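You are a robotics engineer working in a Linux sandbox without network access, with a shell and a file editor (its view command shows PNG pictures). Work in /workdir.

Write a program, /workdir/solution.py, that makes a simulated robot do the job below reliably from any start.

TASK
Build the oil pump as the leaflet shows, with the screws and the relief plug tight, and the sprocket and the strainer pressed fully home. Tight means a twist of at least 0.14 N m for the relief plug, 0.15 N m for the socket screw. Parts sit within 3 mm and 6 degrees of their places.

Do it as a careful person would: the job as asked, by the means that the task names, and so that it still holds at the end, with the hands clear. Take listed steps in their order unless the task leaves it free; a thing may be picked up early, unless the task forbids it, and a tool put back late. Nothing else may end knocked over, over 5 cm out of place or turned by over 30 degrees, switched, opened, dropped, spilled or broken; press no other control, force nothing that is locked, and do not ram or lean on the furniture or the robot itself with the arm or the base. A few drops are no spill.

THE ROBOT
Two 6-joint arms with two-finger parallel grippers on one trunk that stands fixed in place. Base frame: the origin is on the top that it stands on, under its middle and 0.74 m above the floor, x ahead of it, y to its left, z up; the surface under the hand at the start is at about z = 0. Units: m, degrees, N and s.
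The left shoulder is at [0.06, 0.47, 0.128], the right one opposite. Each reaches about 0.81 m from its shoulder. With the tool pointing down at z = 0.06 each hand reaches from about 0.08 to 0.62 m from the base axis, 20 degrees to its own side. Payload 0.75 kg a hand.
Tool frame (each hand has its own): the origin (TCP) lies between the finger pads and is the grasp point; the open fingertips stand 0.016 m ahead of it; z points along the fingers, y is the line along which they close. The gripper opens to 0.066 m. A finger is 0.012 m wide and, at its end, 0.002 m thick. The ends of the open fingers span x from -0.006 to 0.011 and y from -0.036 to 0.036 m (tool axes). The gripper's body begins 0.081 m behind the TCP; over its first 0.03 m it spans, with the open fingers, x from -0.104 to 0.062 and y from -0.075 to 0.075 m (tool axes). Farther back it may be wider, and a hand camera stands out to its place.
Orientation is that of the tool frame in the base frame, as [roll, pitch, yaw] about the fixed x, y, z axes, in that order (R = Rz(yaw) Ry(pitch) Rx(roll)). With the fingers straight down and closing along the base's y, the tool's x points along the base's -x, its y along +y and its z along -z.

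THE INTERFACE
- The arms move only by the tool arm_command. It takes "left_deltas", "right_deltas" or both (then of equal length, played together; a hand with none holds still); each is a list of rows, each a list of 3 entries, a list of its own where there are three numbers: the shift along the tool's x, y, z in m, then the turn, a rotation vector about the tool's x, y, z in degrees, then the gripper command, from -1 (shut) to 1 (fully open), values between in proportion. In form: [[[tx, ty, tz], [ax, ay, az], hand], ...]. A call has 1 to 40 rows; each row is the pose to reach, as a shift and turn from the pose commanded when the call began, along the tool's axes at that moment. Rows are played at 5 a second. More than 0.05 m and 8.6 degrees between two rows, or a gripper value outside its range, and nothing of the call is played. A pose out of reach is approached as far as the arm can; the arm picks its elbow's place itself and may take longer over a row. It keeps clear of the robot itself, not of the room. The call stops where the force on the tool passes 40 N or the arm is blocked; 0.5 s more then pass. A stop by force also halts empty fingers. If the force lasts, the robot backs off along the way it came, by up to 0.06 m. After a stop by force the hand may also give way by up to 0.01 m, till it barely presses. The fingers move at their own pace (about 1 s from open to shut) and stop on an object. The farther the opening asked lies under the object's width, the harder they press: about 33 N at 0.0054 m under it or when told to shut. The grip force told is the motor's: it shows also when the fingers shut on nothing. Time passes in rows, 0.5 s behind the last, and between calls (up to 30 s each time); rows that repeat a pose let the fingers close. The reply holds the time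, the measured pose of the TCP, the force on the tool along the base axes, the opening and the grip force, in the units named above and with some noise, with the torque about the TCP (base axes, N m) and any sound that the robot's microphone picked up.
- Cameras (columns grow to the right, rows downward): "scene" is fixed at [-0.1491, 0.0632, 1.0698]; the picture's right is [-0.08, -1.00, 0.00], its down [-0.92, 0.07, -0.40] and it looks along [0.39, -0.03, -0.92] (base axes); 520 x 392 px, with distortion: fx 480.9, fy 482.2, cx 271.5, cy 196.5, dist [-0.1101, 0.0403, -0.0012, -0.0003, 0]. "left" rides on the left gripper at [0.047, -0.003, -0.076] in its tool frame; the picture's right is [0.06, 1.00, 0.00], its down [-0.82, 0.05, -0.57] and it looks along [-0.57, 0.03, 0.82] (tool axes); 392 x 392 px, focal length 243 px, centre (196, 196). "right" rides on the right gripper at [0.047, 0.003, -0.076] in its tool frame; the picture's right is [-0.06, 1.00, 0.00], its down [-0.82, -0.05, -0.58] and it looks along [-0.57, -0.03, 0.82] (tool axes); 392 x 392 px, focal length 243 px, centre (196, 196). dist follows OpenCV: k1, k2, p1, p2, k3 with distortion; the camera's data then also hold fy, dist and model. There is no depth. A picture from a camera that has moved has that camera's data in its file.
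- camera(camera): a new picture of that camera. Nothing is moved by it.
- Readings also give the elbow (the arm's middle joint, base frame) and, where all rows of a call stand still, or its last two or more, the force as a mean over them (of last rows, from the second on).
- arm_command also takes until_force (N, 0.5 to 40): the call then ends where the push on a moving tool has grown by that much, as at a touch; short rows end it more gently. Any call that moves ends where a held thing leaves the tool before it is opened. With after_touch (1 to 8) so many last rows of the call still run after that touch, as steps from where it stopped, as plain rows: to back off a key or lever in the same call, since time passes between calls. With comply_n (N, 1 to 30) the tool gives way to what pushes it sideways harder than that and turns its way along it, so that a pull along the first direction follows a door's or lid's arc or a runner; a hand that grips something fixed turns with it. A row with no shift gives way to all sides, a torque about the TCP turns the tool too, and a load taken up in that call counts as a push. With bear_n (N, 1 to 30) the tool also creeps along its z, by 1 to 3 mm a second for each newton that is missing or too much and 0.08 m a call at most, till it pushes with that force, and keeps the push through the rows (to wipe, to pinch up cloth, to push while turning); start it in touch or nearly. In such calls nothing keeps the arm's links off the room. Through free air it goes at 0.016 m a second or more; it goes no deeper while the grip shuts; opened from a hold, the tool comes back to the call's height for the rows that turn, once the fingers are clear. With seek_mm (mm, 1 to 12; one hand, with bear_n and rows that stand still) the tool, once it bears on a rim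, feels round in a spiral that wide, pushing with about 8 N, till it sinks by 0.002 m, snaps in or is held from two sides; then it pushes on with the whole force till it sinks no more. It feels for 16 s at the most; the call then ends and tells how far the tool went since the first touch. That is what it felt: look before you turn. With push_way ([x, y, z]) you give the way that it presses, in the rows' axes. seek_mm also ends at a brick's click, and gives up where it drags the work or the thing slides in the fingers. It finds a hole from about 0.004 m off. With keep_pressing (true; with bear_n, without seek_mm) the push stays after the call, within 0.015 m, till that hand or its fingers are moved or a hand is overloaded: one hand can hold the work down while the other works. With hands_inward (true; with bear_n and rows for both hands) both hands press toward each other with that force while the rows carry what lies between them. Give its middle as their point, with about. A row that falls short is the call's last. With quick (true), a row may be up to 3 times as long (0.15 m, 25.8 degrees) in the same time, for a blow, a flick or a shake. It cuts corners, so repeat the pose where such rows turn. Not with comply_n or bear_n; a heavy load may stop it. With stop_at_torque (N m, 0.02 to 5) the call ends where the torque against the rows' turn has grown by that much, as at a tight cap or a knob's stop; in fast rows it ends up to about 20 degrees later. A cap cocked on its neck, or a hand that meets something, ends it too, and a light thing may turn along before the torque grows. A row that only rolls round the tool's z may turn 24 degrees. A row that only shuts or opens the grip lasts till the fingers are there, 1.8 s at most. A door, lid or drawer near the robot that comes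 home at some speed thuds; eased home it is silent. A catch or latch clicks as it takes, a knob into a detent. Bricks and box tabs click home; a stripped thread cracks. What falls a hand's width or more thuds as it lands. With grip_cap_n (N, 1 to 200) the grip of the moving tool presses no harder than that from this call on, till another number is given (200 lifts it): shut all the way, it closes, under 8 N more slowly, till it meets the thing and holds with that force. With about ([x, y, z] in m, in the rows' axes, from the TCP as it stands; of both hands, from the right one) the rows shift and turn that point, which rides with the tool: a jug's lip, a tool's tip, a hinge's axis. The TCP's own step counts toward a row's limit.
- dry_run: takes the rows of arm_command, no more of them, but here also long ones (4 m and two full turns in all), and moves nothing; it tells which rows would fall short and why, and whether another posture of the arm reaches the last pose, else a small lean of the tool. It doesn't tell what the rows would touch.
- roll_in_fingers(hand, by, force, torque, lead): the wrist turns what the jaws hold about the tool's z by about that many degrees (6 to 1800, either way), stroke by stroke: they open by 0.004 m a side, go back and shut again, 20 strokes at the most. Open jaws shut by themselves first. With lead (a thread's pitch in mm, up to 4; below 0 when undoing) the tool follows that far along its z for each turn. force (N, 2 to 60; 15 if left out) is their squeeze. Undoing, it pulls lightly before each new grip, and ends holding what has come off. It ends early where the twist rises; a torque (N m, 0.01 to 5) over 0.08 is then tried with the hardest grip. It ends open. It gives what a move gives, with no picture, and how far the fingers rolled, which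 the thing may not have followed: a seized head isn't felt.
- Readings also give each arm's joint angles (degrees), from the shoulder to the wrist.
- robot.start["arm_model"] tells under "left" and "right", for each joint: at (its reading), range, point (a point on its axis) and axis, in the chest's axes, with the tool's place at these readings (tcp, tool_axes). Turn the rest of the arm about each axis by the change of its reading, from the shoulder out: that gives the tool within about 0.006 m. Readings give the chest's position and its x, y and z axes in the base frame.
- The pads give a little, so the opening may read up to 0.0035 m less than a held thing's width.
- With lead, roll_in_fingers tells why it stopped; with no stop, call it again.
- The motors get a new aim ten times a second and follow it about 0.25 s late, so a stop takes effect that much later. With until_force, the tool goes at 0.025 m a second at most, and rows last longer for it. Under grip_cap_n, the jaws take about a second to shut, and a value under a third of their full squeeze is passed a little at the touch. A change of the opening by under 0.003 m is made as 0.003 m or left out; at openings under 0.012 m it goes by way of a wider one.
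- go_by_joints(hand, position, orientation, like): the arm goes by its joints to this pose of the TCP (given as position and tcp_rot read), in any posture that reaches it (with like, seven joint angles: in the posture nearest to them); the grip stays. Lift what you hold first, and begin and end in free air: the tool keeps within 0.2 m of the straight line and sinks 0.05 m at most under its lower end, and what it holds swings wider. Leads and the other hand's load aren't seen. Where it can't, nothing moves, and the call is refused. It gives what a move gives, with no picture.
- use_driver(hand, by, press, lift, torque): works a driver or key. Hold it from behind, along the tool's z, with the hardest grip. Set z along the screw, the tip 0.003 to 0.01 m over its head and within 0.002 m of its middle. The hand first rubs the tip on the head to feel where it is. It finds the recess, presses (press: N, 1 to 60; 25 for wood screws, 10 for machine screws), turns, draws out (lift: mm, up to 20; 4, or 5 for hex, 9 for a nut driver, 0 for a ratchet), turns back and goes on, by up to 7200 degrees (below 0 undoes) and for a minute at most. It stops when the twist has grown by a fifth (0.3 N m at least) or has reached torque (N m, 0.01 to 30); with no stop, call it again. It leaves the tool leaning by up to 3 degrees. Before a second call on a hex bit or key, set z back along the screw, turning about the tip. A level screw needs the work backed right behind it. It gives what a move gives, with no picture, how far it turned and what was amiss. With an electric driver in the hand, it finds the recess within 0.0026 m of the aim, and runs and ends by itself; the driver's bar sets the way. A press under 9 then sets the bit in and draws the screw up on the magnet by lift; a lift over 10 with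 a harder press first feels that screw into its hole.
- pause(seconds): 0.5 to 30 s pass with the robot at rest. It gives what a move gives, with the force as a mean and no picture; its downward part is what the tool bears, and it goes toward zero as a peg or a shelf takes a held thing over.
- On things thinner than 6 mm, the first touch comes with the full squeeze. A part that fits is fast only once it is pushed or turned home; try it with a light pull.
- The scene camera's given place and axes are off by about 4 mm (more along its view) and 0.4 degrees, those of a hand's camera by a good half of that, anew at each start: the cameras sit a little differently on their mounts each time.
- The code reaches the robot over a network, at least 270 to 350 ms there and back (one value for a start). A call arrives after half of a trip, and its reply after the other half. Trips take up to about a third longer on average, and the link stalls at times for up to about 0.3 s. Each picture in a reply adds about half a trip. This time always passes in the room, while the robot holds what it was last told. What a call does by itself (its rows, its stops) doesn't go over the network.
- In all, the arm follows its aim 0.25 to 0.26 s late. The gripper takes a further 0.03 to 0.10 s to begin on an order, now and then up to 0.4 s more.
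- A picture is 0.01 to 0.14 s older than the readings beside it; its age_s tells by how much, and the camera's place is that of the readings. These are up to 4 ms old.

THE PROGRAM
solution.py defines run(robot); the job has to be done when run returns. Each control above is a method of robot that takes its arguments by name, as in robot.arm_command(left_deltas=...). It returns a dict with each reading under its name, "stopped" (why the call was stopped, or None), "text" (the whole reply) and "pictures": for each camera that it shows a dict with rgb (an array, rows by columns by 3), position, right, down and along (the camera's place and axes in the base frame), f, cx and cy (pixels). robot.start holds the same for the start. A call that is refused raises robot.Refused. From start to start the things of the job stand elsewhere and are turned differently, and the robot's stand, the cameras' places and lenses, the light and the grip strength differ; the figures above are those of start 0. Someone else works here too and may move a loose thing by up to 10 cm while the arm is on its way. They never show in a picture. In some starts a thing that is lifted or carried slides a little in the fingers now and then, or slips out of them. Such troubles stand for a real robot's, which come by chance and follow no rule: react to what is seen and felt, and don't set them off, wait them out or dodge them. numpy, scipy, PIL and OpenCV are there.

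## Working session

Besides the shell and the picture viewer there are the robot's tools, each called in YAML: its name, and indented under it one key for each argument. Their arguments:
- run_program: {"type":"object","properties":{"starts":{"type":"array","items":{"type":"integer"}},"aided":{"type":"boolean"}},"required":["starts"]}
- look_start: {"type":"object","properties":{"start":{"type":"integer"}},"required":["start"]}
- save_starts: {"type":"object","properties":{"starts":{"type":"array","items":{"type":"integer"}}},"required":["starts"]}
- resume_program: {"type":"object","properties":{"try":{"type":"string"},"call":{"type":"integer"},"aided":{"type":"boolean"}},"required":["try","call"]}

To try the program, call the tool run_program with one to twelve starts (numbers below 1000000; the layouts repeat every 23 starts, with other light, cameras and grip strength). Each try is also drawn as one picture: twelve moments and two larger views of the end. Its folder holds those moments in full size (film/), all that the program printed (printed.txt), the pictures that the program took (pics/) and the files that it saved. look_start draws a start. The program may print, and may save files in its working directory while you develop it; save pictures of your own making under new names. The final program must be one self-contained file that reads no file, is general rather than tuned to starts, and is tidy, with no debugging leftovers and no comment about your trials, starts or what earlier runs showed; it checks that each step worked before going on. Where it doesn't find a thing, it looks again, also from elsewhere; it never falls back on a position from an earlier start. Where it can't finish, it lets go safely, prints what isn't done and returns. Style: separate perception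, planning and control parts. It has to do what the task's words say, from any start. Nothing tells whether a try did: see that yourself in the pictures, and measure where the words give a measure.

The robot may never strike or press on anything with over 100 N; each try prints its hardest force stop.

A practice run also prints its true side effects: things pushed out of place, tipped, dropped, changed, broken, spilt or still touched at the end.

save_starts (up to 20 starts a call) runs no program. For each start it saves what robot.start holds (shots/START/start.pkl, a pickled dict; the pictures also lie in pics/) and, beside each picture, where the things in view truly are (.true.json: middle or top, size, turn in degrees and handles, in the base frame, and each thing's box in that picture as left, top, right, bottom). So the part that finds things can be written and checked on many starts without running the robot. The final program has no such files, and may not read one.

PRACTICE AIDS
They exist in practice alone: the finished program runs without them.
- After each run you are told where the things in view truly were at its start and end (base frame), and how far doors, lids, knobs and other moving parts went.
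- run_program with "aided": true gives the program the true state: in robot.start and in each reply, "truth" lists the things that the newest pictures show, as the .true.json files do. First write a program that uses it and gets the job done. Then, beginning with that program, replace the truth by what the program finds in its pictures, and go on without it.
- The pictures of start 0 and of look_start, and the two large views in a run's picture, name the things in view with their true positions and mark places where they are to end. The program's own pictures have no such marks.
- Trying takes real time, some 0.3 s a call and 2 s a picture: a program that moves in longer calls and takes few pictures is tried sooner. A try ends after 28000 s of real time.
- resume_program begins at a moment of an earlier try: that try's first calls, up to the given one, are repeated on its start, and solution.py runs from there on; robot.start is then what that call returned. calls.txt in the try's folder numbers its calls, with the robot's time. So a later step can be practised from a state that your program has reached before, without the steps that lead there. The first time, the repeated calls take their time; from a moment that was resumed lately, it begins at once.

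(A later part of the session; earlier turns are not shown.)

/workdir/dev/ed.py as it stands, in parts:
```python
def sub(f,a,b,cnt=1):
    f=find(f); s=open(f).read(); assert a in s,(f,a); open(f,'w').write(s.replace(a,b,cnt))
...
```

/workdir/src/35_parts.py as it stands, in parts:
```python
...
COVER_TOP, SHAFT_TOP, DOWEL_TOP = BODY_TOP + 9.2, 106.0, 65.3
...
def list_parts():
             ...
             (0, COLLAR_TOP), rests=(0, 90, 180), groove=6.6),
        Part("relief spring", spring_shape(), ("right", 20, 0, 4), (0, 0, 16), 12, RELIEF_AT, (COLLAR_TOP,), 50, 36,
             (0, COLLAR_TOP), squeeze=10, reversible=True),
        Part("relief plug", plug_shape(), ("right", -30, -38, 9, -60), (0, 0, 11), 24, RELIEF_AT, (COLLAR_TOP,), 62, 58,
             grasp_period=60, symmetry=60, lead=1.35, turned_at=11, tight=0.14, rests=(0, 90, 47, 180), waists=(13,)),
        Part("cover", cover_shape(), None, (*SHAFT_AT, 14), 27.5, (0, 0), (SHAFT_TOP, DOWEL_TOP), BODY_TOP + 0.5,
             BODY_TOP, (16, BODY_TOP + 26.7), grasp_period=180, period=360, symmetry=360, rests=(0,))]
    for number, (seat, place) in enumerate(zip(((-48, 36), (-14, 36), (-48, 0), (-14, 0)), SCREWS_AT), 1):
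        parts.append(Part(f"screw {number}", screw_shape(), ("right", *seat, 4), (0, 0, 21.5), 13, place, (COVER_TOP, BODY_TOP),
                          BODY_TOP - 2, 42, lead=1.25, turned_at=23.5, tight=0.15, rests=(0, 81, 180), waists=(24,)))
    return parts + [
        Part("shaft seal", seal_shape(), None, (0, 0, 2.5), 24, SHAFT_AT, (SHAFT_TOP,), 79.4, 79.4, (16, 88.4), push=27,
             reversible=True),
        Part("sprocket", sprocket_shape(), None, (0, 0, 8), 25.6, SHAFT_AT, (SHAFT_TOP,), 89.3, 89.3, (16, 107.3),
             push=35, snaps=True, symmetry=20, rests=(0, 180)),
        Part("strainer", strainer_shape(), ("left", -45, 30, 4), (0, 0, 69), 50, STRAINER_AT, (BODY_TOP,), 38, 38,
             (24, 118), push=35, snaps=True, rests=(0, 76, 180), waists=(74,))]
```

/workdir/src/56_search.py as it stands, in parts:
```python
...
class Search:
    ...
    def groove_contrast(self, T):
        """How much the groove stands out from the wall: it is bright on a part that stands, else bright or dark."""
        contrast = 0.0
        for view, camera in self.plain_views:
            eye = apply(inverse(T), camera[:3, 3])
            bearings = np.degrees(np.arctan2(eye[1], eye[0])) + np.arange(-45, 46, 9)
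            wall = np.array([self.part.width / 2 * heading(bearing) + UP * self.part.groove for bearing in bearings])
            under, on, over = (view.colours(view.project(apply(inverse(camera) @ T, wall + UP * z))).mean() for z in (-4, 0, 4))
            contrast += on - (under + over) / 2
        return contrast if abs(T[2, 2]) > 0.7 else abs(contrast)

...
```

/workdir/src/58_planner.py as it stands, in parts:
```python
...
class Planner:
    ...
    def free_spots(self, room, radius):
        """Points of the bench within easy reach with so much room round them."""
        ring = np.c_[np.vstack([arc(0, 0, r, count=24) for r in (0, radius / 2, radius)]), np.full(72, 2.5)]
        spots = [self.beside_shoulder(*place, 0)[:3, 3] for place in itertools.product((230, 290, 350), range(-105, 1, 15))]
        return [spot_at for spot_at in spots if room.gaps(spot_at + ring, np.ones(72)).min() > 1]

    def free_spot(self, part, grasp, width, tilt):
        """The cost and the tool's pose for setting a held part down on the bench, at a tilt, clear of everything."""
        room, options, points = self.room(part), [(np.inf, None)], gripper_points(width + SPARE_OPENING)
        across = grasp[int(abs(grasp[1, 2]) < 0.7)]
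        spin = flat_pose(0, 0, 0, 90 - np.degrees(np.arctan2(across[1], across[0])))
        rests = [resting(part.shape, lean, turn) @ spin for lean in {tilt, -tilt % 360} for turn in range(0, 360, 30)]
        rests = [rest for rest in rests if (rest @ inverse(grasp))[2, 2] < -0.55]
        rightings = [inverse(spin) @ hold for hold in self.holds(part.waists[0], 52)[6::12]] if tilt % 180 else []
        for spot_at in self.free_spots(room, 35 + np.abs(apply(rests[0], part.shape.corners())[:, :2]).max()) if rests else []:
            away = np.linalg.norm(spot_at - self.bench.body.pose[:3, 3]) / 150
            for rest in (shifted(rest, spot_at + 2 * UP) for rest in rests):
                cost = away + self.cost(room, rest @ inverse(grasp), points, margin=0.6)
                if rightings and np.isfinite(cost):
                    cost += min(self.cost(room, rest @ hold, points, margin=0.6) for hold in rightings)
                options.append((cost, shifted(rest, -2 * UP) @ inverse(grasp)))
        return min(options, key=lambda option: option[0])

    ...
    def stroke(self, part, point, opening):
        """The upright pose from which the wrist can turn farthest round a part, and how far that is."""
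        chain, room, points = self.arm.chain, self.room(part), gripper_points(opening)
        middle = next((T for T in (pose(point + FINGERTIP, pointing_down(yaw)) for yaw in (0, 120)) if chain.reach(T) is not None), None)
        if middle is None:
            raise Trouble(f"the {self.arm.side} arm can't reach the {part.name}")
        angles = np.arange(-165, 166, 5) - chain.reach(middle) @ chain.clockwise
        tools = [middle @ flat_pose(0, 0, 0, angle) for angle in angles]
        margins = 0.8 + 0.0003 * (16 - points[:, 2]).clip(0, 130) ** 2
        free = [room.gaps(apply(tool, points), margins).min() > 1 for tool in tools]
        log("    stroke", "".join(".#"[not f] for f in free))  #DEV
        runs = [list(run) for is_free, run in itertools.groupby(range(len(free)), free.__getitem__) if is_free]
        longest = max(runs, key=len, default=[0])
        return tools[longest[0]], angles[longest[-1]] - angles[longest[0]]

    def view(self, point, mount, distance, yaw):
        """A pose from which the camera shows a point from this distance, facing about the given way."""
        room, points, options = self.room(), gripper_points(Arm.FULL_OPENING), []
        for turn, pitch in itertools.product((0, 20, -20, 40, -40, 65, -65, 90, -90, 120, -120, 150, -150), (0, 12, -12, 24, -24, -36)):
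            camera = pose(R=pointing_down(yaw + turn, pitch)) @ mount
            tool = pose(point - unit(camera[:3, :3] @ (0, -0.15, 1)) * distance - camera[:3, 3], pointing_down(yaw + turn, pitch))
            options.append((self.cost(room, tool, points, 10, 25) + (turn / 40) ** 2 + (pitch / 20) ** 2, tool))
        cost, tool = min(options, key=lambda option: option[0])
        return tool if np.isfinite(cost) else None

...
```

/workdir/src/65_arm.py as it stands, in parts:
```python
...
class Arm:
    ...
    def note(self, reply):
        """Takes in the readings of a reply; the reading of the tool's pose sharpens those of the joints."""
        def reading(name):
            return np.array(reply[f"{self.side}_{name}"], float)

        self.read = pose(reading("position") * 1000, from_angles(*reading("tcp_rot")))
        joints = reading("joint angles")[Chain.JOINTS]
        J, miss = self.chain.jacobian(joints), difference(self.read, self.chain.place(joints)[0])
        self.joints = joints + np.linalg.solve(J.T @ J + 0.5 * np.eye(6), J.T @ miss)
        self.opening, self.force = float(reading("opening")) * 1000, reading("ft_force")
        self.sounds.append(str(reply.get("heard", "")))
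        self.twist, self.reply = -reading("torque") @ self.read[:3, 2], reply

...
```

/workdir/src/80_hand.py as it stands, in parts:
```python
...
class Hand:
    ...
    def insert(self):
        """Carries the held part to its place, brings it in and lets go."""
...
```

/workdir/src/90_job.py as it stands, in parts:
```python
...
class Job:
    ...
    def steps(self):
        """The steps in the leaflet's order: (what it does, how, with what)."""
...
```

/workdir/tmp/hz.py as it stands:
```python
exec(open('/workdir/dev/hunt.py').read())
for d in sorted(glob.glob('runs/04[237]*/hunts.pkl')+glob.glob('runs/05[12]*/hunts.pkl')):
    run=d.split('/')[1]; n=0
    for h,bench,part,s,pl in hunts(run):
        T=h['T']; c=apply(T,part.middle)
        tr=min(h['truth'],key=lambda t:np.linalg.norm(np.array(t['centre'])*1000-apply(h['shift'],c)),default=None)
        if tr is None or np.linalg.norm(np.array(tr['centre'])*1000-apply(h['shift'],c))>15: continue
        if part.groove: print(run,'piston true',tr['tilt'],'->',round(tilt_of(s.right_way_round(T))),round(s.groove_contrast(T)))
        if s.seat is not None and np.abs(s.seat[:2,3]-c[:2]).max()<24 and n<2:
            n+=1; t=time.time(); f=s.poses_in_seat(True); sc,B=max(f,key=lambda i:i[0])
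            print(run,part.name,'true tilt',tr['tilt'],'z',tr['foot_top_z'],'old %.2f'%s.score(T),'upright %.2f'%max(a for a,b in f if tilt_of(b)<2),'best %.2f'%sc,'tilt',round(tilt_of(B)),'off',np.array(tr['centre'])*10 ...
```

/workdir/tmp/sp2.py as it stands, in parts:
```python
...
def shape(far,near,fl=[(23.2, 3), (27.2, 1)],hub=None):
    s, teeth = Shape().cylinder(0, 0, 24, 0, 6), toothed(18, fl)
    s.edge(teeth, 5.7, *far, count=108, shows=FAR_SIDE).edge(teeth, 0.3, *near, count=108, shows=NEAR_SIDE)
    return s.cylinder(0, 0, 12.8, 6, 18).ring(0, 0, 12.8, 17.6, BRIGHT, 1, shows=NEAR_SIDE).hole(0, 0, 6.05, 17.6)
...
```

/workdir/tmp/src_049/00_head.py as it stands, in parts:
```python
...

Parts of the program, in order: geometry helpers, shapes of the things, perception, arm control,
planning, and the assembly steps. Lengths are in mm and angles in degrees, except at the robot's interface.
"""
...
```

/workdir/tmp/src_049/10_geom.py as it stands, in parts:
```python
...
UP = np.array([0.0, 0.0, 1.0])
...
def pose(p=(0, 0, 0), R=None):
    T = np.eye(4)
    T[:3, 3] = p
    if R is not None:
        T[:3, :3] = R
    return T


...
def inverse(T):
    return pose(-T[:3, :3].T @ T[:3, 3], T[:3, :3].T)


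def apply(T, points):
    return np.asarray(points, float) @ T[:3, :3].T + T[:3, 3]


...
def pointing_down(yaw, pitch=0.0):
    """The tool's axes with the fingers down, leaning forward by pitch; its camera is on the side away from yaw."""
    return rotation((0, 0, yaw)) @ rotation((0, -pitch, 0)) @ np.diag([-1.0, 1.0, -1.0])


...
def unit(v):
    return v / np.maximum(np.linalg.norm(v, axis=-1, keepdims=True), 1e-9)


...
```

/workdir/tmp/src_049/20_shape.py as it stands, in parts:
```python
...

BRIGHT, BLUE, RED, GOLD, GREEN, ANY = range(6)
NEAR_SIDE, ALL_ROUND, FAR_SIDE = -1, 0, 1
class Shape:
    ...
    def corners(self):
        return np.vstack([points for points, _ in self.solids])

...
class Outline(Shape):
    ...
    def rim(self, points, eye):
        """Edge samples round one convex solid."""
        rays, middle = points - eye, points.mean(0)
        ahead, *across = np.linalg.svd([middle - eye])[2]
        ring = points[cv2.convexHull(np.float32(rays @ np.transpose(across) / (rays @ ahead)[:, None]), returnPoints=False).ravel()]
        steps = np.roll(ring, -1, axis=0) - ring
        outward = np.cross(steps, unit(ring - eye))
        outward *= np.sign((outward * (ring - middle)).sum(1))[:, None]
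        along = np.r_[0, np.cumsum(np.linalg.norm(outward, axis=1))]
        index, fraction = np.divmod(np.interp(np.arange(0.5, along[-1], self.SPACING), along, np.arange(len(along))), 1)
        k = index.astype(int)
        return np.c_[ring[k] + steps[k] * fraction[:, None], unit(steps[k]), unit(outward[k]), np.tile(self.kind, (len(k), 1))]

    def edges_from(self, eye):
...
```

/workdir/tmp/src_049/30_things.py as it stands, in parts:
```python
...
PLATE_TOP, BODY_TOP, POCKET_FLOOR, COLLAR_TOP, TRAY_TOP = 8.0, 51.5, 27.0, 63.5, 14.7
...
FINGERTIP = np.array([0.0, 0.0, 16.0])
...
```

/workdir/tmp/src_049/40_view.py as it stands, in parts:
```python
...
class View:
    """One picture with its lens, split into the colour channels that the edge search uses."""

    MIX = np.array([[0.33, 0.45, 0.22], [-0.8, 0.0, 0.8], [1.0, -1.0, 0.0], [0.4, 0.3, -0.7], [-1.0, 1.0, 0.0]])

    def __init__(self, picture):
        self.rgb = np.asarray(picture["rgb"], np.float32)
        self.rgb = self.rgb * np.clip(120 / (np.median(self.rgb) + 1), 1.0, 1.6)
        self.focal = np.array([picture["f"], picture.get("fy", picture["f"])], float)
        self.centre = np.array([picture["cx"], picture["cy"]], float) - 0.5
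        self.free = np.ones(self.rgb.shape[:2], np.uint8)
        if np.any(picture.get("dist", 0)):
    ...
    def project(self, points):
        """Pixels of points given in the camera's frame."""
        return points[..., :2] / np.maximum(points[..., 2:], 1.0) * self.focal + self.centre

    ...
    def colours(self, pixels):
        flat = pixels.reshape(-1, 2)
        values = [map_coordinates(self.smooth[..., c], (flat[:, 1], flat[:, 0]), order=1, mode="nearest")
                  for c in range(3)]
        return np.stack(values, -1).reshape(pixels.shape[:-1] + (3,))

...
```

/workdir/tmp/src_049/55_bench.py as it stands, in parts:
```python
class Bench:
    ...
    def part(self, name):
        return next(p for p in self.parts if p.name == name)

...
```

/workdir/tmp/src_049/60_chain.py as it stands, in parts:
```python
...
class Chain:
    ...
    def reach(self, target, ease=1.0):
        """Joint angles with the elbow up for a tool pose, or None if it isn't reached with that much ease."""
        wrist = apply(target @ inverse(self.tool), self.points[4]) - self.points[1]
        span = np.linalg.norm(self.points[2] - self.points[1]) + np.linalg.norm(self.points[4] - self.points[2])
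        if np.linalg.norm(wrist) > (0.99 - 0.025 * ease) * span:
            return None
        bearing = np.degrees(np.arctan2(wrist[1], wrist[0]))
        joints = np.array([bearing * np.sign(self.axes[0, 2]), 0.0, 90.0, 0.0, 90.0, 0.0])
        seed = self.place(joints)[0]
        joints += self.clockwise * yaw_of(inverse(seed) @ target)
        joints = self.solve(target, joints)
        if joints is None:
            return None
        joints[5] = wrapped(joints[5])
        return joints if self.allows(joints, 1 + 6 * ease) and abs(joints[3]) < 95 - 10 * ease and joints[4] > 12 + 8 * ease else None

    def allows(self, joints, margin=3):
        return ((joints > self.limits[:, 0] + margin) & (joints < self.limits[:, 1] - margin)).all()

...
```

```bash
cd /workdir && cp -r src tmp/src_052 && sed -n 123,126p src/20_shape.py && sed -n 68,71p src/35_parts.py | cut -c1-60 && python - <<'E'
import sys; sys.path.insert(0,'dev')
from ed import *
sub('20_','BRIGHT, BLUE, RED, GOLD, GREEN, ANY = range(6)','BRIGHT, BLUE, RED, GREEN, ANY = range(5)')
sub('40_',' [0.4, 0.3, -0.7],','')
sub('20_','''        ring = points[cv2.convexHull(np.float32(rays @ np.transpose(across) / (rays @ ahead)[:, None]), returnPoints=False).ravel()]
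''','''        flat = np.float32(rays @ np.transpose(across) / (rays @ ahead)[:, None])
        ring = points[cv2.convexHull(flat, returnPoints=False).ravel()]
''')
sub('20_','''        return np.c_[ring[k] + steps[k] * fraction[:, None], unit(steps[k]), unit(outward[k]), np.tile(self.kind, (len(k), 1))]
''','''        kinds = np.tile(self.kind, (len(k), 1))
        return np.c_[ring[k] + steps[k] * fraction[:, None], unit(steps[k]), unit(outward[k]), kinds]
''')
sub('35_','''13, place, (COVER_TOP, BODY_TOP),
                          BODY_TOP - 2, 42, lead=1.25, turned_at=23.5, tight=0.15, rests=(0, 81, 180), waists=(24,)))''','''13, place,
                          (COVER_TOP, BODY_TOP), BODY_TOP - 2, 42, lead=1.25, turned_at=23.5, tight=0.15,
                          rests=(0, 81, 180), waists=(24,)))''')
sub('56_','''            under, on, over = (view.colours(view.project(apply(inverse(camera) @ T, wall + UP * z))).mean() for z in (-4, 0, 4))
''','''            bands = (view.project(apply(inverse(camera) @ T, wall + UP * z)) for z in (-4, 0, 4))
            under, on, over = (view.colours(band).mean() for band in bands)
''')
sub('58_','''        for spot_at in self.free_spots(room, 35 + np.abs(apply(rests[0], part.shape.corners())[:, :2]).max()) if rests else []:
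''','''        if not rests:
            return options[0]
        for spot_at in self.free_spots(room, 35 + np.abs(apply(rests[0], part.shape.corners())[:, :2]).max()):
''')
sub('58_','''        middle = next((T for T in (pose(point + FINGERTIP, pointing_down(yaw)) for yaw in (0, 120)) if chain.reach(T) is not None), None)
''','''        uprights = (pose(point + FINGERTIP, pointing_down(yaw)) for yaw in (0, 120))
        middle = next((T for T in uprights if chain.reach(T) is not None), None)
''')
sub('58_','''        for turn, pitch in itertools.product((0, 20, -20, 40, -40, 65, -65, 90, -90, 120, -120, 150, -150), (0, 12, -12, 24, -24, -36)):
            camera = pose(R=pointing_down(yaw + turn, pitch)) @ mount
            tool = pose(point - unit(camera[:3, :3] @ (0, -0.15, 1)) * distance - camera[:3, 3], pointing_down(yaw + turn, pitch))
''','''        turns = (0, 20, -20, 40, -40, 65, -65, 90, -90, 120, -120, 150, -150)
        for turn, pitch in itertools.product(turns, (0, 12, -12, 24, -24, -36)):
            axes = pointing_down(yaw + turn, pitch)
            camera = pose(R=axes) @ mount
            tool = pose(point - unit(camera[:3, :3] @ (0, -0.15, 1)) * distance - camera[:3, 3], axes)
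''')
sub('60_','''        return joints if self.allows(joints, 1 + 6 * ease) and abs(joints[3]) < 95 - 10 * ease and joints[4] > 12 + 8 * ease else None
''','''        wrist_is_easy = abs(joints[3]) < 95 - 10 * ease and joints[4] > 12 + 8 * ease
        return joints if wrist_is_easy and self.allows(joints, 1 + 6 * ease) else None
''')
sub('65_','''        self.opening, self.force = float(reading("opening")) * 1000, reading("ft_force")
''','''        self.opening = float(reading("opening")) * 1000
        self.force = reading("ft_force")  #DEV
''')
sub('00_','''perception, arm control,
planning, and the assembly steps.''','''perception, planning,
control, and the assembly steps.''')
sub('00_','''control, and the assembly steps. Lengths are in mm and angles in degrees, except at the robot's interface.
''','''control, and the assembly steps. Lengths are in mm and angles in degrees, except at the robot's interface.
The hands' cameras tell where the hands truly are; the plug and the screws are turned with the fingers.
''')
E
grep -n "\[:, 9\]\|, 9\] ==" src/*.py | cut -c1-140; dev/build.sh && python tmp/hz.py 2>&1 | tail -4 && python -c "import solution"
```

```text
        rays, middle = points - eye, points.mean(0)
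        ahead, *across = np.linalg.svd([middle - eye])[2]
        ring = points[cv2.convexHull(np.float32(rays @ np.transpose(across) / (rays @ ahead)[:, None]), returnPoints=False).ravel()]
        steps = np.roll(ring, -1, axis=0) - ring
    for number, (seat, place) in enumerate(zip(((-48, 36), (
        parts.append(Part(f"screw {number}", screw_shape(), 
                          BODY_TOP - 2, 42, lead=1.25, turne
    return parts + [
src/40_view.py:71:        channel, sign = edges[:, 9].astype(int), edges[:, 10:11]
src/45_fit.py:64:            swell = own[:, 10] * (own[:, 9] == BRIGHT)
src/45_fit.py:133:        slope = self.slopes[(row * view.width + column) * 6 + edges[:, 9].astype(np.int32)]
2476 solution.py
052_start58 screw 3 true tilt 13 z [0.003, 0.034] old 0.49 upright 0.39 best 0.80 tilt 13 off [-0.23  1.21  0.55] 0.5s
052_start61 piston true 90 -> 90 3
052_start61 piston true 90 -> 90 41
052_start61 piston true 0 -> 0 220
```

run_program:
  starts: [20,21,22,103,207,311,415,519,623,727,831,935]
  aided: false

```text
start 20: the program crashed; ended at 9 s after 5 calls; force stops 0; side effects: none; picture: runs/053_start20/film.png
truly, at the start (base frame, m): idler pin middle [0.3, 0.295, 0.023], turned -90.0 degrees; drive gear middle [0.3, 0.349, 0.05], turned -90.0 degrees; idler gear middle [0.277, 0.41, 0.012], turned -81.0 degrees; relief piston middle [0.275, -0.104, 0.015], turned -90.0 degrees; relief spring middle [0.275, -0.14, 0.015], turned -90.0 degrees; pump cover middle [0.403, 0.472, 0.014], turned -108.0 degrees; shaft seal middle [0.107, -0.279, 0.005], turned -90.0 degrees; relief plug middle [0.225, -0.178, 0.019], turned -90.0 degrees; chain sprocket middle [0.368, -0.287, 0.009], turned -59.0 degrees; oil strainer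 middle [0.21, 0.35, 0.044], turned -90.0 degrees; socket screw middle [0.207, -0.14, 0.018], turned -90.0 degrees; socket screw middle [0.207, -0.104, 0.018], turned -90.0 degrees; socket screw middle [0.241, -0.14, 0.018], turned -90.0 degrees; socket screw middle [0.241, -0.104, 0.018], turned -90.0 degrees; hex key middle [0.307, -0.178, 0.07], turned -90.0 degrees; leaflet middle [0.506, 0.15, 0.133], turned -95.0 degrees
truly, at the end (base frame, m): idler pin middle [0.3, 0.295, 0.023], turned -90.0 degrees; drive gear middle [0.3, 0.349, 0.05], turned -90.0 degrees; idler gear middle [0.277, 0.41, 0.012], turned -81.0 degrees; relief piston middle [0.275, -0.104, 0.015], turned -90.0 degrees; relief spring middle [0.275, -0.14, 0.015], turned -90.0 degrees; pump cover middle [0.403, 0.472, 0.014], turned -108.0 degrees; shaft seal middle [0.107, -0.279, 0.005], turned -90.0 degrees; relief plug middle [0.225, -0.178, 0.019], turned -90.0 degrees; chain sprocket middle [0.368, -0.287, 0.009], turned -59.0 degrees; oil strainer middle [0.21, 0.35, 0.044], turned -90.0 degrees; socket screw middle [0.207, -0.14, 0.018], turned -90.0 degrees; socket screw middle [0.207, -0.104, 0.018], turned -90.0 degrees; socket screw middle [0.241, -0.14, 0.018], turned -90.0 degrees; socket screw middle [0.241, -0.104, 0.018], turned -90.0 degrees; hex key middle [0.307, -0.178, 0.07], turned -90.0 degrees; leaflet middle [0.506, 0.15, 0.133], turned -95.0 degrees
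Traceback (most recent call last):
  File "solution.py", line 2475, in run
    left = Job(robot).do()
  File "solution.py", line 2287, in do
    while steps and self.persist(*steps[0][1:]):
                    ~~~~~~~~~~~~^^^^^^^^^^^^^^^
  File "solution.py", line 2301, in persist
    step(*things)
    ~~~~^^^^^^^^^
  File "solution.py", line 2331, in survey
    if bearing < 0 and (share := self.overview.find_fixtures()) > 0.5:
                                 ~~~~~~~~~~~~~~~~~~~~~~~~~~~^^
  File "solution.py", line 1117, in find_fixtures
    find(bench.body, ((50, -250), (480, 350)))
    ~~~~^^^^^^^^^^^^^^^^^^^^^^^^^^^^^^^^^^^^^^
  File "solution.py", line 1113, in find
    share, thing.pose = (spot(view, view.told_pose, thing.shape, area, 90, found) or [(0.0, thing.pose)])[0]
                         ~~~~^^^^^^^^^^^^^^^^^^^^^^^^^^^^^^^^^^^^^^^^^^^^^^^^^^^^
  File "solution.py", line 902, in spot
    for start in likely_poses([(view, camera)], shape, places, rests, grain, count) if len(places) else []:
                 ~~~~~~~~~~~~^^^^^^^^^^^^^^^^^^^^^^^^^^^^^^^^^^^^^^^^^^^^^^^^^^^^^^
  File "solution.py", line 883, in likely_poses
    scores[k, tiles == tile] += evidence.score(edges, points, edges[:, 3:6], edges[:, 6:9])
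                                ~~~~~~~~~~~~~~^^^^^^^^^^^^^^^^^^^^^^^^^^^^^^^^^^^^^^^^^^^^^
  File "solution.py", line 807, in score
    slope = self.slopes[(row * view.width + column) * 6 + edges[:, 9].astype(np.int32)]
            ~~~~~~~~~~~^^^^^^^^^^^^^^^^^^^^^^^^^^^^^^^^^^^^^^^^^^^^^^^^^^^^^^^^^^^^^^^^
IndexError: index 1275379 is out of bounds for axis 0 with size 1209600

start 21: the program crashed; ended at 9 s after 5 calls; force stops 0; side effects: none; picture: runs/053_start21/film.png
truly, at the start (base frame, m): idler pin middle [0.3, 0.295, 0.023], turned -90.0 degrees; drive gear middle [0.3, 0.349, 0.05], turned -90.0 degrees; idler gear middle [0.093, 0.348, 0.012], turned -93.0 degrees; relief piston middle [0.275, -0.104, 0.015], turned -90.0 degrees; relief spring middle [0.275, -0.14, 0.015], turned -90.0 degrees; pump cover middle [0.375, 0.487, 0.014], turned -65.0 degrees; shaft seal middle [0.135, -0.284, 0.005], turned -65.0 degrees; relief plug middle [0.225, -0.178, 0.019], turned -90.0 degrees; chain sprocket middle [0.26, -0.312, 0.009], turned -84.0 degrees; oil strainer middle [0.21, 0.35, 0.044], turned -90.0 degrees; socket screw middle [0.207, -0.14, 0.018], turned -90.0 degrees; socket screw middle [0.207, -0.104, 0.018], turned -90.0 degrees; socket screw middle [0.241, -0.14, 0.018], turned -90.0 degrees; socket screw middle [0.241, -0.104, 0.018], turned -90.0 degrees; hex key middle [0.307, -0.178, 0.07], turned -90.0 degrees; leaflet middle [0.492, 0.181, 0.133], turned -94.0 degrees
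truly, at the end (base frame, m): idler pin middle [0.3, 0.295, 0.023], turned -90.0 degrees; drive gear middle [0.3, 0.349, 0.05], turned -90.0 degrees; idler gear middle [0.093, 0.348, 0.012], turned -93.0 degrees; relief piston middle [0.275, -0.104, 0.015], turned -90.0 degrees; relief spring middle [0.275, -0.14, 0.015], turned -90.0 degrees; pump cover middle [0.375, 0.487, 0.014], turned -65.0 degrees; shaft seal middle [0.135, -0.284, 0.005], turned -65.0 degrees; relief plug middle [0.225, -0.178, 0.019], turned -90.0 degrees; chain sprocket middle [0.26, -0.312, 0.009], turned -84.0 degrees; oil strainer middle [0.21, 0.35, 0.044], turned -90.0 degrees; socket screw middle [0.207, -0.14, 0.018], turned -90.0 degrees; socket screw middle [0.207, -0.104, 0.018], turned -90.0 degrees; socket screw middle [0.241, -0.14, 0.018], turned -90.0 degrees; socket screw middle [0.241, -0.104, 0.018], turned -90.0 degrees; hex key middle [0.307, -0.178, 0.07], turned -90.0 degrees; leaflet middle [0.492, 0.181, 0.133], turned -94.0 degrees
Traceback (most recent call last):
  File "solution.py", line 2475, in run
    left = Job(robot).do()
  File "solution.py", line 2287, in do
    while steps and self.persist(*steps[0][1:]):
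                    ~~~~~~~~~~~~^^^^^^^^^^^^^^^
  File "solution.py", line 2301, in persist
    step(*things)
    ~~~~^^^^^^^^^
  File "solution.py", line 2331, in survey
    if bearing < 0 and (share := self.overview.find_fixtures()) > 0.5:
                                 ~~~~~~~~~~~~~~~~~~~~~~~~~~~^^
  File "solution.py", line 1117, in find_fixtures
    find(bench.body, ((50, -250), (480, 350)))
    ~~~~^^^^^^^^^^^^^^^^^^^^^^^^^^^^^^^^^^^^^^
  File "solution.py", line 1113, in find
    share, thing.pose = (spot(view, view.told_pose, thing.shape, area, 90, found) or [(0.0, thing.pose)])[0]
                         ~~~~^^^^^^^^^^^^^^^^^^^^^^^^^^^^^^^^^^^^^^^^^^^^^^^^^^^^
  File "solution.py", line 902, in spot
    for start in likely_poses([(view, camera)], shape, places, rests, grain, count) if len(places) else []:
                 ~~~~~~~~~~~~^^^^^^^^^^^^^^^^^^^^^^^^^^^^^^^^^^^^^^^^^^^^^^^^^^^^^^
  File "solution.py", line 883, in likely_poses
    scores[k, tiles == tile] += evidence.score(edges, points, edges[:, 3:6], edges[:, 6:9])
                                ~~~~~~~~~~~~~~^^^^^^^^^^^^^^^^^^^^^^^^^^^^^^^^^^^^^^^^^^^^^
  File "solution.py", line 807, in score
    slope = self.slopes[(row * view.width + column) * 6 + edges[:, 9].astype(np.int32)]
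            ~~~~~~~~~~~^^^^^^^^^^^^^^^^^^^^^^^^^^^^^^^^^^^^^^^^^^^^^^^^^^^^^^^^^^^^^^^^
IndexError: index 1218139 is out of bounds for axis 0 with size 1209600

start 22: the program ran to its end; ended at 123 s after 66 calls; force stops 0; side effects: none; picture: runs/053_start22/film.png
truly, at the start (base frame, m): idler pin middle [0.3, 0.295, 0.023], turned -90.0 degrees; drive gear middle [0.3, 0.349, 0.05], turned -90.0 degrees; idler gear middle [0.282, 0.481, 0.012], turned -112.0 degrees; relief piston middle [0.275, -0.104, 0.015], turned -90.0 degrees; relief spring middle [0.275, -0.14, 0.015], turned -90.0 degrees; pump cover middle [0.407, 0.446, 0.014], turned -112.0 degrees; shaft seal middle [0.141, -0.193, 0.005], turned -57.0 degrees; dowel middle [0.247, 0.29, 0.016], turned -90.0 degrees; dowel middle [0.207, 0.29, 0.016], turned -90.0 degrees; relief plug middle [0.225, -0.178, 0.019], turned -90.0 degrees; chain sprocket middle [0.316, -0.288, 0.009], turned -73.0 degrees; oil strainer middle [0.21, 0.35, 0.044], turned -90.0 degrees; socket screw middle [0.241, -0.14, 0.018], turned -90.0 degrees; socket screw middle [0.241, -0.104, 0.018], turned -90.0 degrees; hex key middle [0.307, -0.178, 0.07], turned -90.0 degrees; leaflet middle [0.511, 0.006, 0.133], turned -82.0 degrees
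truly, at the end (base frame, m): idler pin middle [0.3, 0.295, 0.023], turned -90.0 degrees; drive gear middle [0.3, 0.349, 0.05], turned -90.0 degrees; idler gear middle [0.282, 0.481, 0.012], turned -112.0 degrees; relief piston middle [0.275, -0.104, 0.015], turned -90.0 degrees; relief spring middle [0.275, -0.14, 0.015], turned -90.0 degrees; pump cover middle [0.407, 0.446, 0.014], turned -112.0 degrees; shaft seal middle [0.141, -0.193, 0.005], turned -57.0 degrees; dowel middle [0.247, 0.29, 0.016], turned -90.0 degrees; dowel middle [0.207, 0.29, 0.016], turned -90.0 degrees; relief plug middle [0.225, -0.178, 0.019], turned -90.0 degrees; chain sprocket middle [0.316, -0.288, 0.009], turned -73.0 degrees; oil strainer middle [0.21, 0.35, 0.044], turned -90.0 degrees; socket screw middle [0.241, -0.14, 0.018], turned -90.0 degrees; socket screw middle [0.241, -0.104, 0.018], turned -90.0 degrees; hex key middle [0.307, -0.178, 0.07], turned -90.0 degrees
trouble: the pump body, a tray or the leaflet doesn't show
trouble: the pump body, a tray or the leaflet doesn't show
trouble: the pump body, a tray or the leaflet doesn't show
trouble: the pump body, a tray or the leaflet doesn't show
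trouble: the pump body, a tray or the leaflet doesn't show
trouble: the pump body, a tray or the leaflet doesn't show
Not done: find the things on the bench; find the left hand's place; find the right hand's place; fit the idler pin; fit the drive gear; fit the idler gear; fit the dowel 1; fit the dowel 2; fit the relief piston; fit the relief spring; fit the relief plug; tighten the relief plug; fit the cover; fit the screw 1; fit the screw 2; fit the screw 3; fit the screw 4; tighten the screw 1; tighten the screw 2; tighten the screw 3; tighten the screw 4; fit the shaft seal; fit the sprocket; fit the strainer

start 103: the program crashed; ended at 8 s after 5 calls; force stops 0; side effects: none; picture: runs/053_start103/film.png
truly, at the start (base frame, m): idler pin middle [0.25, 0.245, 0.023], turned -90.0 degrees; drive gear middle [0.25, 0.299, 0.05], turned -90.0 degrees; idler gear middle [0.081, 0.341, 0.012], turned -53.0 degrees; relief piston middle [0.225, -0.154, 0.015], turned -90.0 degrees; relief spring middle [0.225, -0.19, 0.015], turned -90.0 degrees; pump cover middle [0.367, 0.373, 0.014], turned -126.0 degrees; shaft seal middle [0.103, -0.206, 0.005], turned -120.0 degrees; relief plug middle [0.175, -0.228, 0.019], turned -90.0 degrees; chain sprocket middle [0.245, -0.343, 0.009], turned -104.0 degrees; oil strainer middle [0.16, 0.3, 0.044], turned -90.0 degrees; socket screw middle [0.157, -0.19, 0.018], turned -90.0 degrees; socket screw middle [0.157, -0.154, 0.018], turned -90.0 degrees; socket screw middle [0.191, -0.19, 0.018], turned -90.0 degrees; socket screw middle [0.191, -0.154, 0.018], turned -90.0 degrees; hex key middle [0.257, -0.228, 0.07], turned -90.0 degrees; leaflet middle [0.46, 0.018, 0.133], turned -106.0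 degrees
truly, at the end (base frame, m): idler pin middle [0.25, 0.245, 0.023], turned -90.0 degrees; drive gear middle [0.25, 0.299, 0.05], turned -90.0 degrees; idler gear middle [0.081, 0.341, 0.012], turned -53.0 degrees; relief piston middle [0.225, -0.154, 0.015], turned -90.0 degrees; relief spring middle [0.225, -0.19, 0.015], turned -90.0 degrees; pump cover middle [0.367, 0.373, 0.014], turned -126.0 degrees; shaft seal middle [0.103, -0.206, 0.005], turned -120.0 degrees; relief plug middle [0.175, -0.228, 0.019], turned -90.0 degrees; chain sprocket middle [0.245, -0.343, 0.009], turned -104.0 degrees; oil strainer middle [0.16, 0.3, 0.044], turned -90.0 degrees; socket screw middle [0.157, -0.19, 0.018], turned -90.0 degrees; socket screw middle [0.157, -0.154, 0.018], turned -90.0 degrees; socket screw middle [0.191, -0.19, 0.018], turned -90.0 degrees; socket screw middle [0.191, -0.154, 0.018], turned -90.0 degrees; hex key middle [0.257, -0.228, 0.07], turned -90.0 degrees; leaflet middle [0.46, 0.018, 0.133], turned -106.0 degrees
Traceback (most recent call last):
  File "solution.py", line 2475, in run
    left = Job(robot).do()
  File "solution.py", line 2287, in do
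    while steps and self.persist(*steps[0][1:]):
                    ~~~~~~~~~~~~^^^^^^^^^^^^^^^
  File "solution.py", line 2301, in persist
    step(*things)
    ~~~~^^^^^^^^^
  File "solution.py", line 2331, in survey
    if bearing < 0 and (share := self.overview.find_fixtures()) > 0.5:
                                 ~~~~~~~~~~~~~~~~~~~~~~~~~~~^^
  File "solution.py", line 1117, in find_fixtures
    find(bench.body, ((50, -250), (480, 350)))
    ~~~~^^^^^^^^^^^^^^^^^^^^^^^^^^^^^^^^^^^^^^
  File "solution.py", line 1113, in find
    share, thing.pose = (spot(view, view.told_pose, thing.shape, area, 90, found) or [(0.0, thing.pose)])[0]
                         ~~~~^^^^^^^^^^^^^^^^^^^^^^^^^^^^^^^^^^^^^^^^^^^^^^^^^^^^
  File "solution.py", line 902, in spot
    for start in likely_poses([(view, camera)], shape, places, rests, grain, count) if len(places) else []:
                 ~~~~~~~~~~~~^^^^^^^^^^^^^^^^^^^^^^^^^^^^^^^^^^^^^^^^^^^^^^^^^^^^^^
  File "solution.py", line 883, in likely_poses
    scores[k, tiles == tile] += evidence.score(edges, points, edges[:, 3:6], edges[:, 6:9])
                                ~~~~~~~~~~~~~~^^^^^^^^^^^^^^^^^^^^^^^^^^^^^^^^^^^^^^^^^^^^^
  File "solution.py", line 807, in score
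    slope = self.slopes[(row * view.width + column) * 6 + edges[:, 9].astype(np.int32)]
            ~~~~~~~~~~~^^^^^^^^^^^^^^^^^^^^^^^^^^^^^^^^^^^^^^^^^^^^^^^^^^^^^^^^^^^^^^^^
IndexError: index 1211929 is out of bounds for axis 0 with size 1209600

start 207: the program crashed; ended at 9 s after 5 calls; force stops 0; side effects: none; picture: runs/053_start207/film.png
truly, at the start (base frame, m): idler pin middle [0.3, 0.295, 0.023], turned -90.0 degrees; drive gear middle [0.3, 0.349, 0.05], turned -90.0 degrees; idler gear middle [0.292, 0.488, 0.012], turned -108.0 degrees; relief piston middle [0.275, -0.104, 0.015], turned -90.0 degrees; pump cover middle [0.413, 0.411, 0.014], turned -54.0 degrees; relief plug middle [0.225, -0.178, 0.019], turned -90.0 degrees; chain sprocket middle [0.246, -0.318, 0.009], turned -109.0 degrees; oil strainer middle [0.21, 0.35, 0.044], turned -90.0 degrees; socket screw middle [0.207, -0.104, 0.018], turned -90.0 degrees; hex key middle [0.307, -0.178, 0.07], turned -90.0 degrees; leaflet middle [0.507, -0.025, 0.133], turned -71.0 degrees
truly, at the end (base frame, m): idler pin middle [0.3, 0.295, 0.023], turned -90.0 degrees; drive gear middle [0.3, 0.349, 0.05], turned -90.0 degrees; idler gear middle [0.292, 0.488, 0.012], turned -108.0 degrees; relief piston middle [0.275, -0.104, 0.015], turned -90.0 degrees; relief spring middle [0.275, -0.14, 0.015], turned -90.0 degrees; pump cover middle [0.413, 0.411, 0.014], turned -54.0 degrees; shaft seal middle [0.222, -0.25, 0.005], turned -102.0 degrees; relief plug middle [0.225, -0.178, 0.019], turned -90.0 degrees; chain sprocket middle [0.246, -0.318, 0.009], turned -109.0 degrees; oil strainer middle [0.21, 0.35, 0.044], turned -90.0 degrees; socket screw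 middle [0.207, -0.104, 0.018], turned -90.0 degrees; socket screw middle [0.241, -0.14, 0.018], turned -90.0 degrees; hex key middle [0.307, -0.178, 0.07], turned -90.0 degrees
Traceback (most recent call last):
  File "solution.py", line 2475, in run
    left = Job(robot).do()
  File "solution.py", line 2287, in do
    while steps and self.persist(*steps[0][1:]):
                    ~~~~~~~~~~~~^^^^^^^^^^^^^^^
  File "solution.py", line 2301, in persist
    step(*things)
    ~~~~^^^^^^^^^
  File "solution.py", line 2331, in survey
    if bearing < 0 and (share := self.overview.find_fixtures()) > 0.5:
                                 ~~~~~~~~~~~~~~~~~~~~~~~~~~~^^
  File "solution.py", line 1117, in find_fixtures
    find(bench.body, ((50, -250), (480, 350)))
    ~~~~^^^^^^^^^^^^^^^^^^^^^^^^^^^^^^^^^^^^^^
  File "solution.py", line 1113, in find
    share, thing.pose = (spot(view, view.told_pose, thing.shape, area, 90, found) or [(0.0, thing.pose)])[0]
                         ~~~~^^^^^^^^^^^^^^^^^^^^^^^^^^^^^^^^^^^^^^^^^^^^^^^^^^^^
  File "solution.py", line 902, in spot
    for start in likely_poses([(view, camera)], shape, places, rests, grain, count) if len(places) else []:
                 ~~~~~~~~~~~~^^^^^^^^^^^^^^^^^^^^^^^^^^^^^^^^^^^^^^^^^^^^^^^^^^^^^^
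  File "solution.py", line 883, in likely_poses
    scores[k, tiles == tile] += evidence.score(edges, points, edges[:, 3:6], edges[:, 6:9])
                                ~~~~~~~~~~~~~~^^^^^^^^^^^^^^^^^^^^^^^^^^^^^^^^^^^^^^^^^^^^^
  File "solution.py", line 807, in score
    slope = self.slopes[(row * view.width + column) * 6 + edges[:, 9].astype(np.int32)]
            ~~~~~~~~~~~^^^^^^^^^^^^^^^^^^^^^^^^^^^^^^^^^^^^^^^^^^^^^^^^^^^^^^^^^^^^^^^^
IndexError: index 1321741 is out of bounds for axis 0 with size 1209600

start 311: the program crashed; ended at 9 s after 5 calls; force stops 0; side effects: none; picture: runs/053_start311/film.png
truly, at the start (base frame, m): idler pin middle [0.3, 0.295, 0.023], turned -90.0 degrees; drive gear middle [0.3, 0.349, 0.05], turned -90.0 degrees; idler gear middle [0.3, 0.475, 0.012], turned -99.0 degrees; relief piston middle [0.275, -0.104, 0.015], turned -90.0 degrees; relief spring middle [0.275, -0.14, 0.015], turned -90.0 degrees; pump cover middle [0.404, 0.431, 0.014], turned -122.0 degrees; shaft seal middle [0.111, -0.249, 0.005], turned -117.0 degrees; relief plug middle [0.225, -0.178, 0.019], turned -90.0 degrees; chain sprocket middle [0.249, -0.29, 0.009], turned -113.0 degrees; oil strainer middle [0.21, 0.35, 0.044], turned -90.0 degrees; socket screw middle [0.207, -0.14, 0.018], turned -90.0 degrees; socket screw middle [0.207, -0.104, 0.018], turned -90.0 degrees; socket screw middle [0.241, -0.14, 0.018], turned -90.0 degrees; socket screw middle [0.241, -0.104, 0.018], turned -90.0 degrees; hex key middle [0.307, -0.178, 0.07], turned -90.0 degrees; leaflet middle [0.528, 0.099, 0.133], turned -104.0 degrees
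truly, at the end (base frame, m): idler pin middle [0.3, 0.295, 0.023], turned -90.0 degrees; drive gear middle [0.3, 0.349, 0.05], turned -90.0 degrees; idler gear middle [0.3, 0.475, 0.012], turned -99.0 degrees; relief piston middle [0.275, -0.104, 0.015], turned -90.0 degrees; relief spring middle [0.275, -0.14, 0.015], turned -90.0 degrees; pump cover middle [0.404, 0.431, 0.014], turned -122.0 degrees; shaft seal middle [0.111, -0.249, 0.005], turned -117.0 degrees; relief plug middle [0.225, -0.178, 0.019], turned -90.0 degrees; chain sprocket middle [0.249, -0.29, 0.009], turned -113.0 degrees; oil strainer middle [0.21, 0.35, 0.044], turned -90.0 degrees; socket screw middle [0.207, -0.14, 0.018], turned -90.0 degrees; socket screw middle [0.207, -0.104, 0.018], turned -90.0 degrees; socket screw middle [0.241, -0.14, 0.018], turned -90.0 degrees; socket screw middle [0.241, -0.104, 0.018], turned -90.0 degrees; hex key middle [0.307, -0.178, 0.07], turned -90.0 degrees; leaflet middle [0.528, 0.099, 0.133], turned -104.0 degrees
Traceback (most recent call last):
  File "solution.py", line 2475, in run
    left = Job(robot).do()
  File "solution.py", line 2287, in do
    while steps and self.persist(*steps[0][1:]):
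                    ~~~~~~~~~~~~^^^^^^^^^^^^^^^
  File "solution.py", line 2301, in persist
    step(*things)
    ~~~~^^^^^^^^^
  File "solution.py", line 2331, in survey
    if bearing < 0 and (share := self.overview.find_fixtures()) > 0.5:
                                 ~~~~~~~~~~~~~~~~~~~~~~~~~~~^^
  File "solution.py", line 1117, in find_fixtures
    find(bench.body, ((50, -250), (480, 350)))
    ~~~~^^^^^^^^^^^^^^^^^^^^^^^^^^^^^^^^^^^^^^
  File "solution.py", line 1113, in find
    share, thing.pose = (spot(view, view.told_pose, thing.shape, area, 90, found) or [(0.0, thing.pose)])[0]
                         ~~~~^^^^^^^^^^^^^^^^^^^^^^^^^^^^^^^^^^^^^^^^^^^^^^^^^^^^
  File "solution.py", line 902, in spot
    for start in likely_poses([(view, camera)], shape, places, rests, grain, count) if len(places) else []:
                 ~~~~~~~~~~~~^^^^^^^^^^^^^^^^^^^^^^^^^^^^^^^^^^^^^^^^^^^^^^^^^^^^^^
  File "solution.py", line 883, in likely_poses
    scores[k, tiles == tile] += evidence.score(edges, points, edges[:, 3:6], edges[:, 6:9])
                                ~~~~~~~~~~~~~~^^^^^^^^^^^^^^^^^^^^^^^^^^^^^^^^^^^^^^^^^^^^^
  File "solution.py", line 807, in score
    slope = self.slopes[(row * view.width + column) * 6 + edges[:, 9].astype(np.int32)]
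            ~~~~~~~~~~~^^^^^^^^^^^^^^^^^^^^^^^^^^^^^^^^^^^^^^^^^^^^^^^^^^^^^^^^^^^^^^^^
IndexError: index 1228309 is out of bounds for axis 0 with size 1209600

start 415: the program crashed; ended at 9 s after 5 calls; force stops 0; side effects: none; picture: runs/053_start415/film.png
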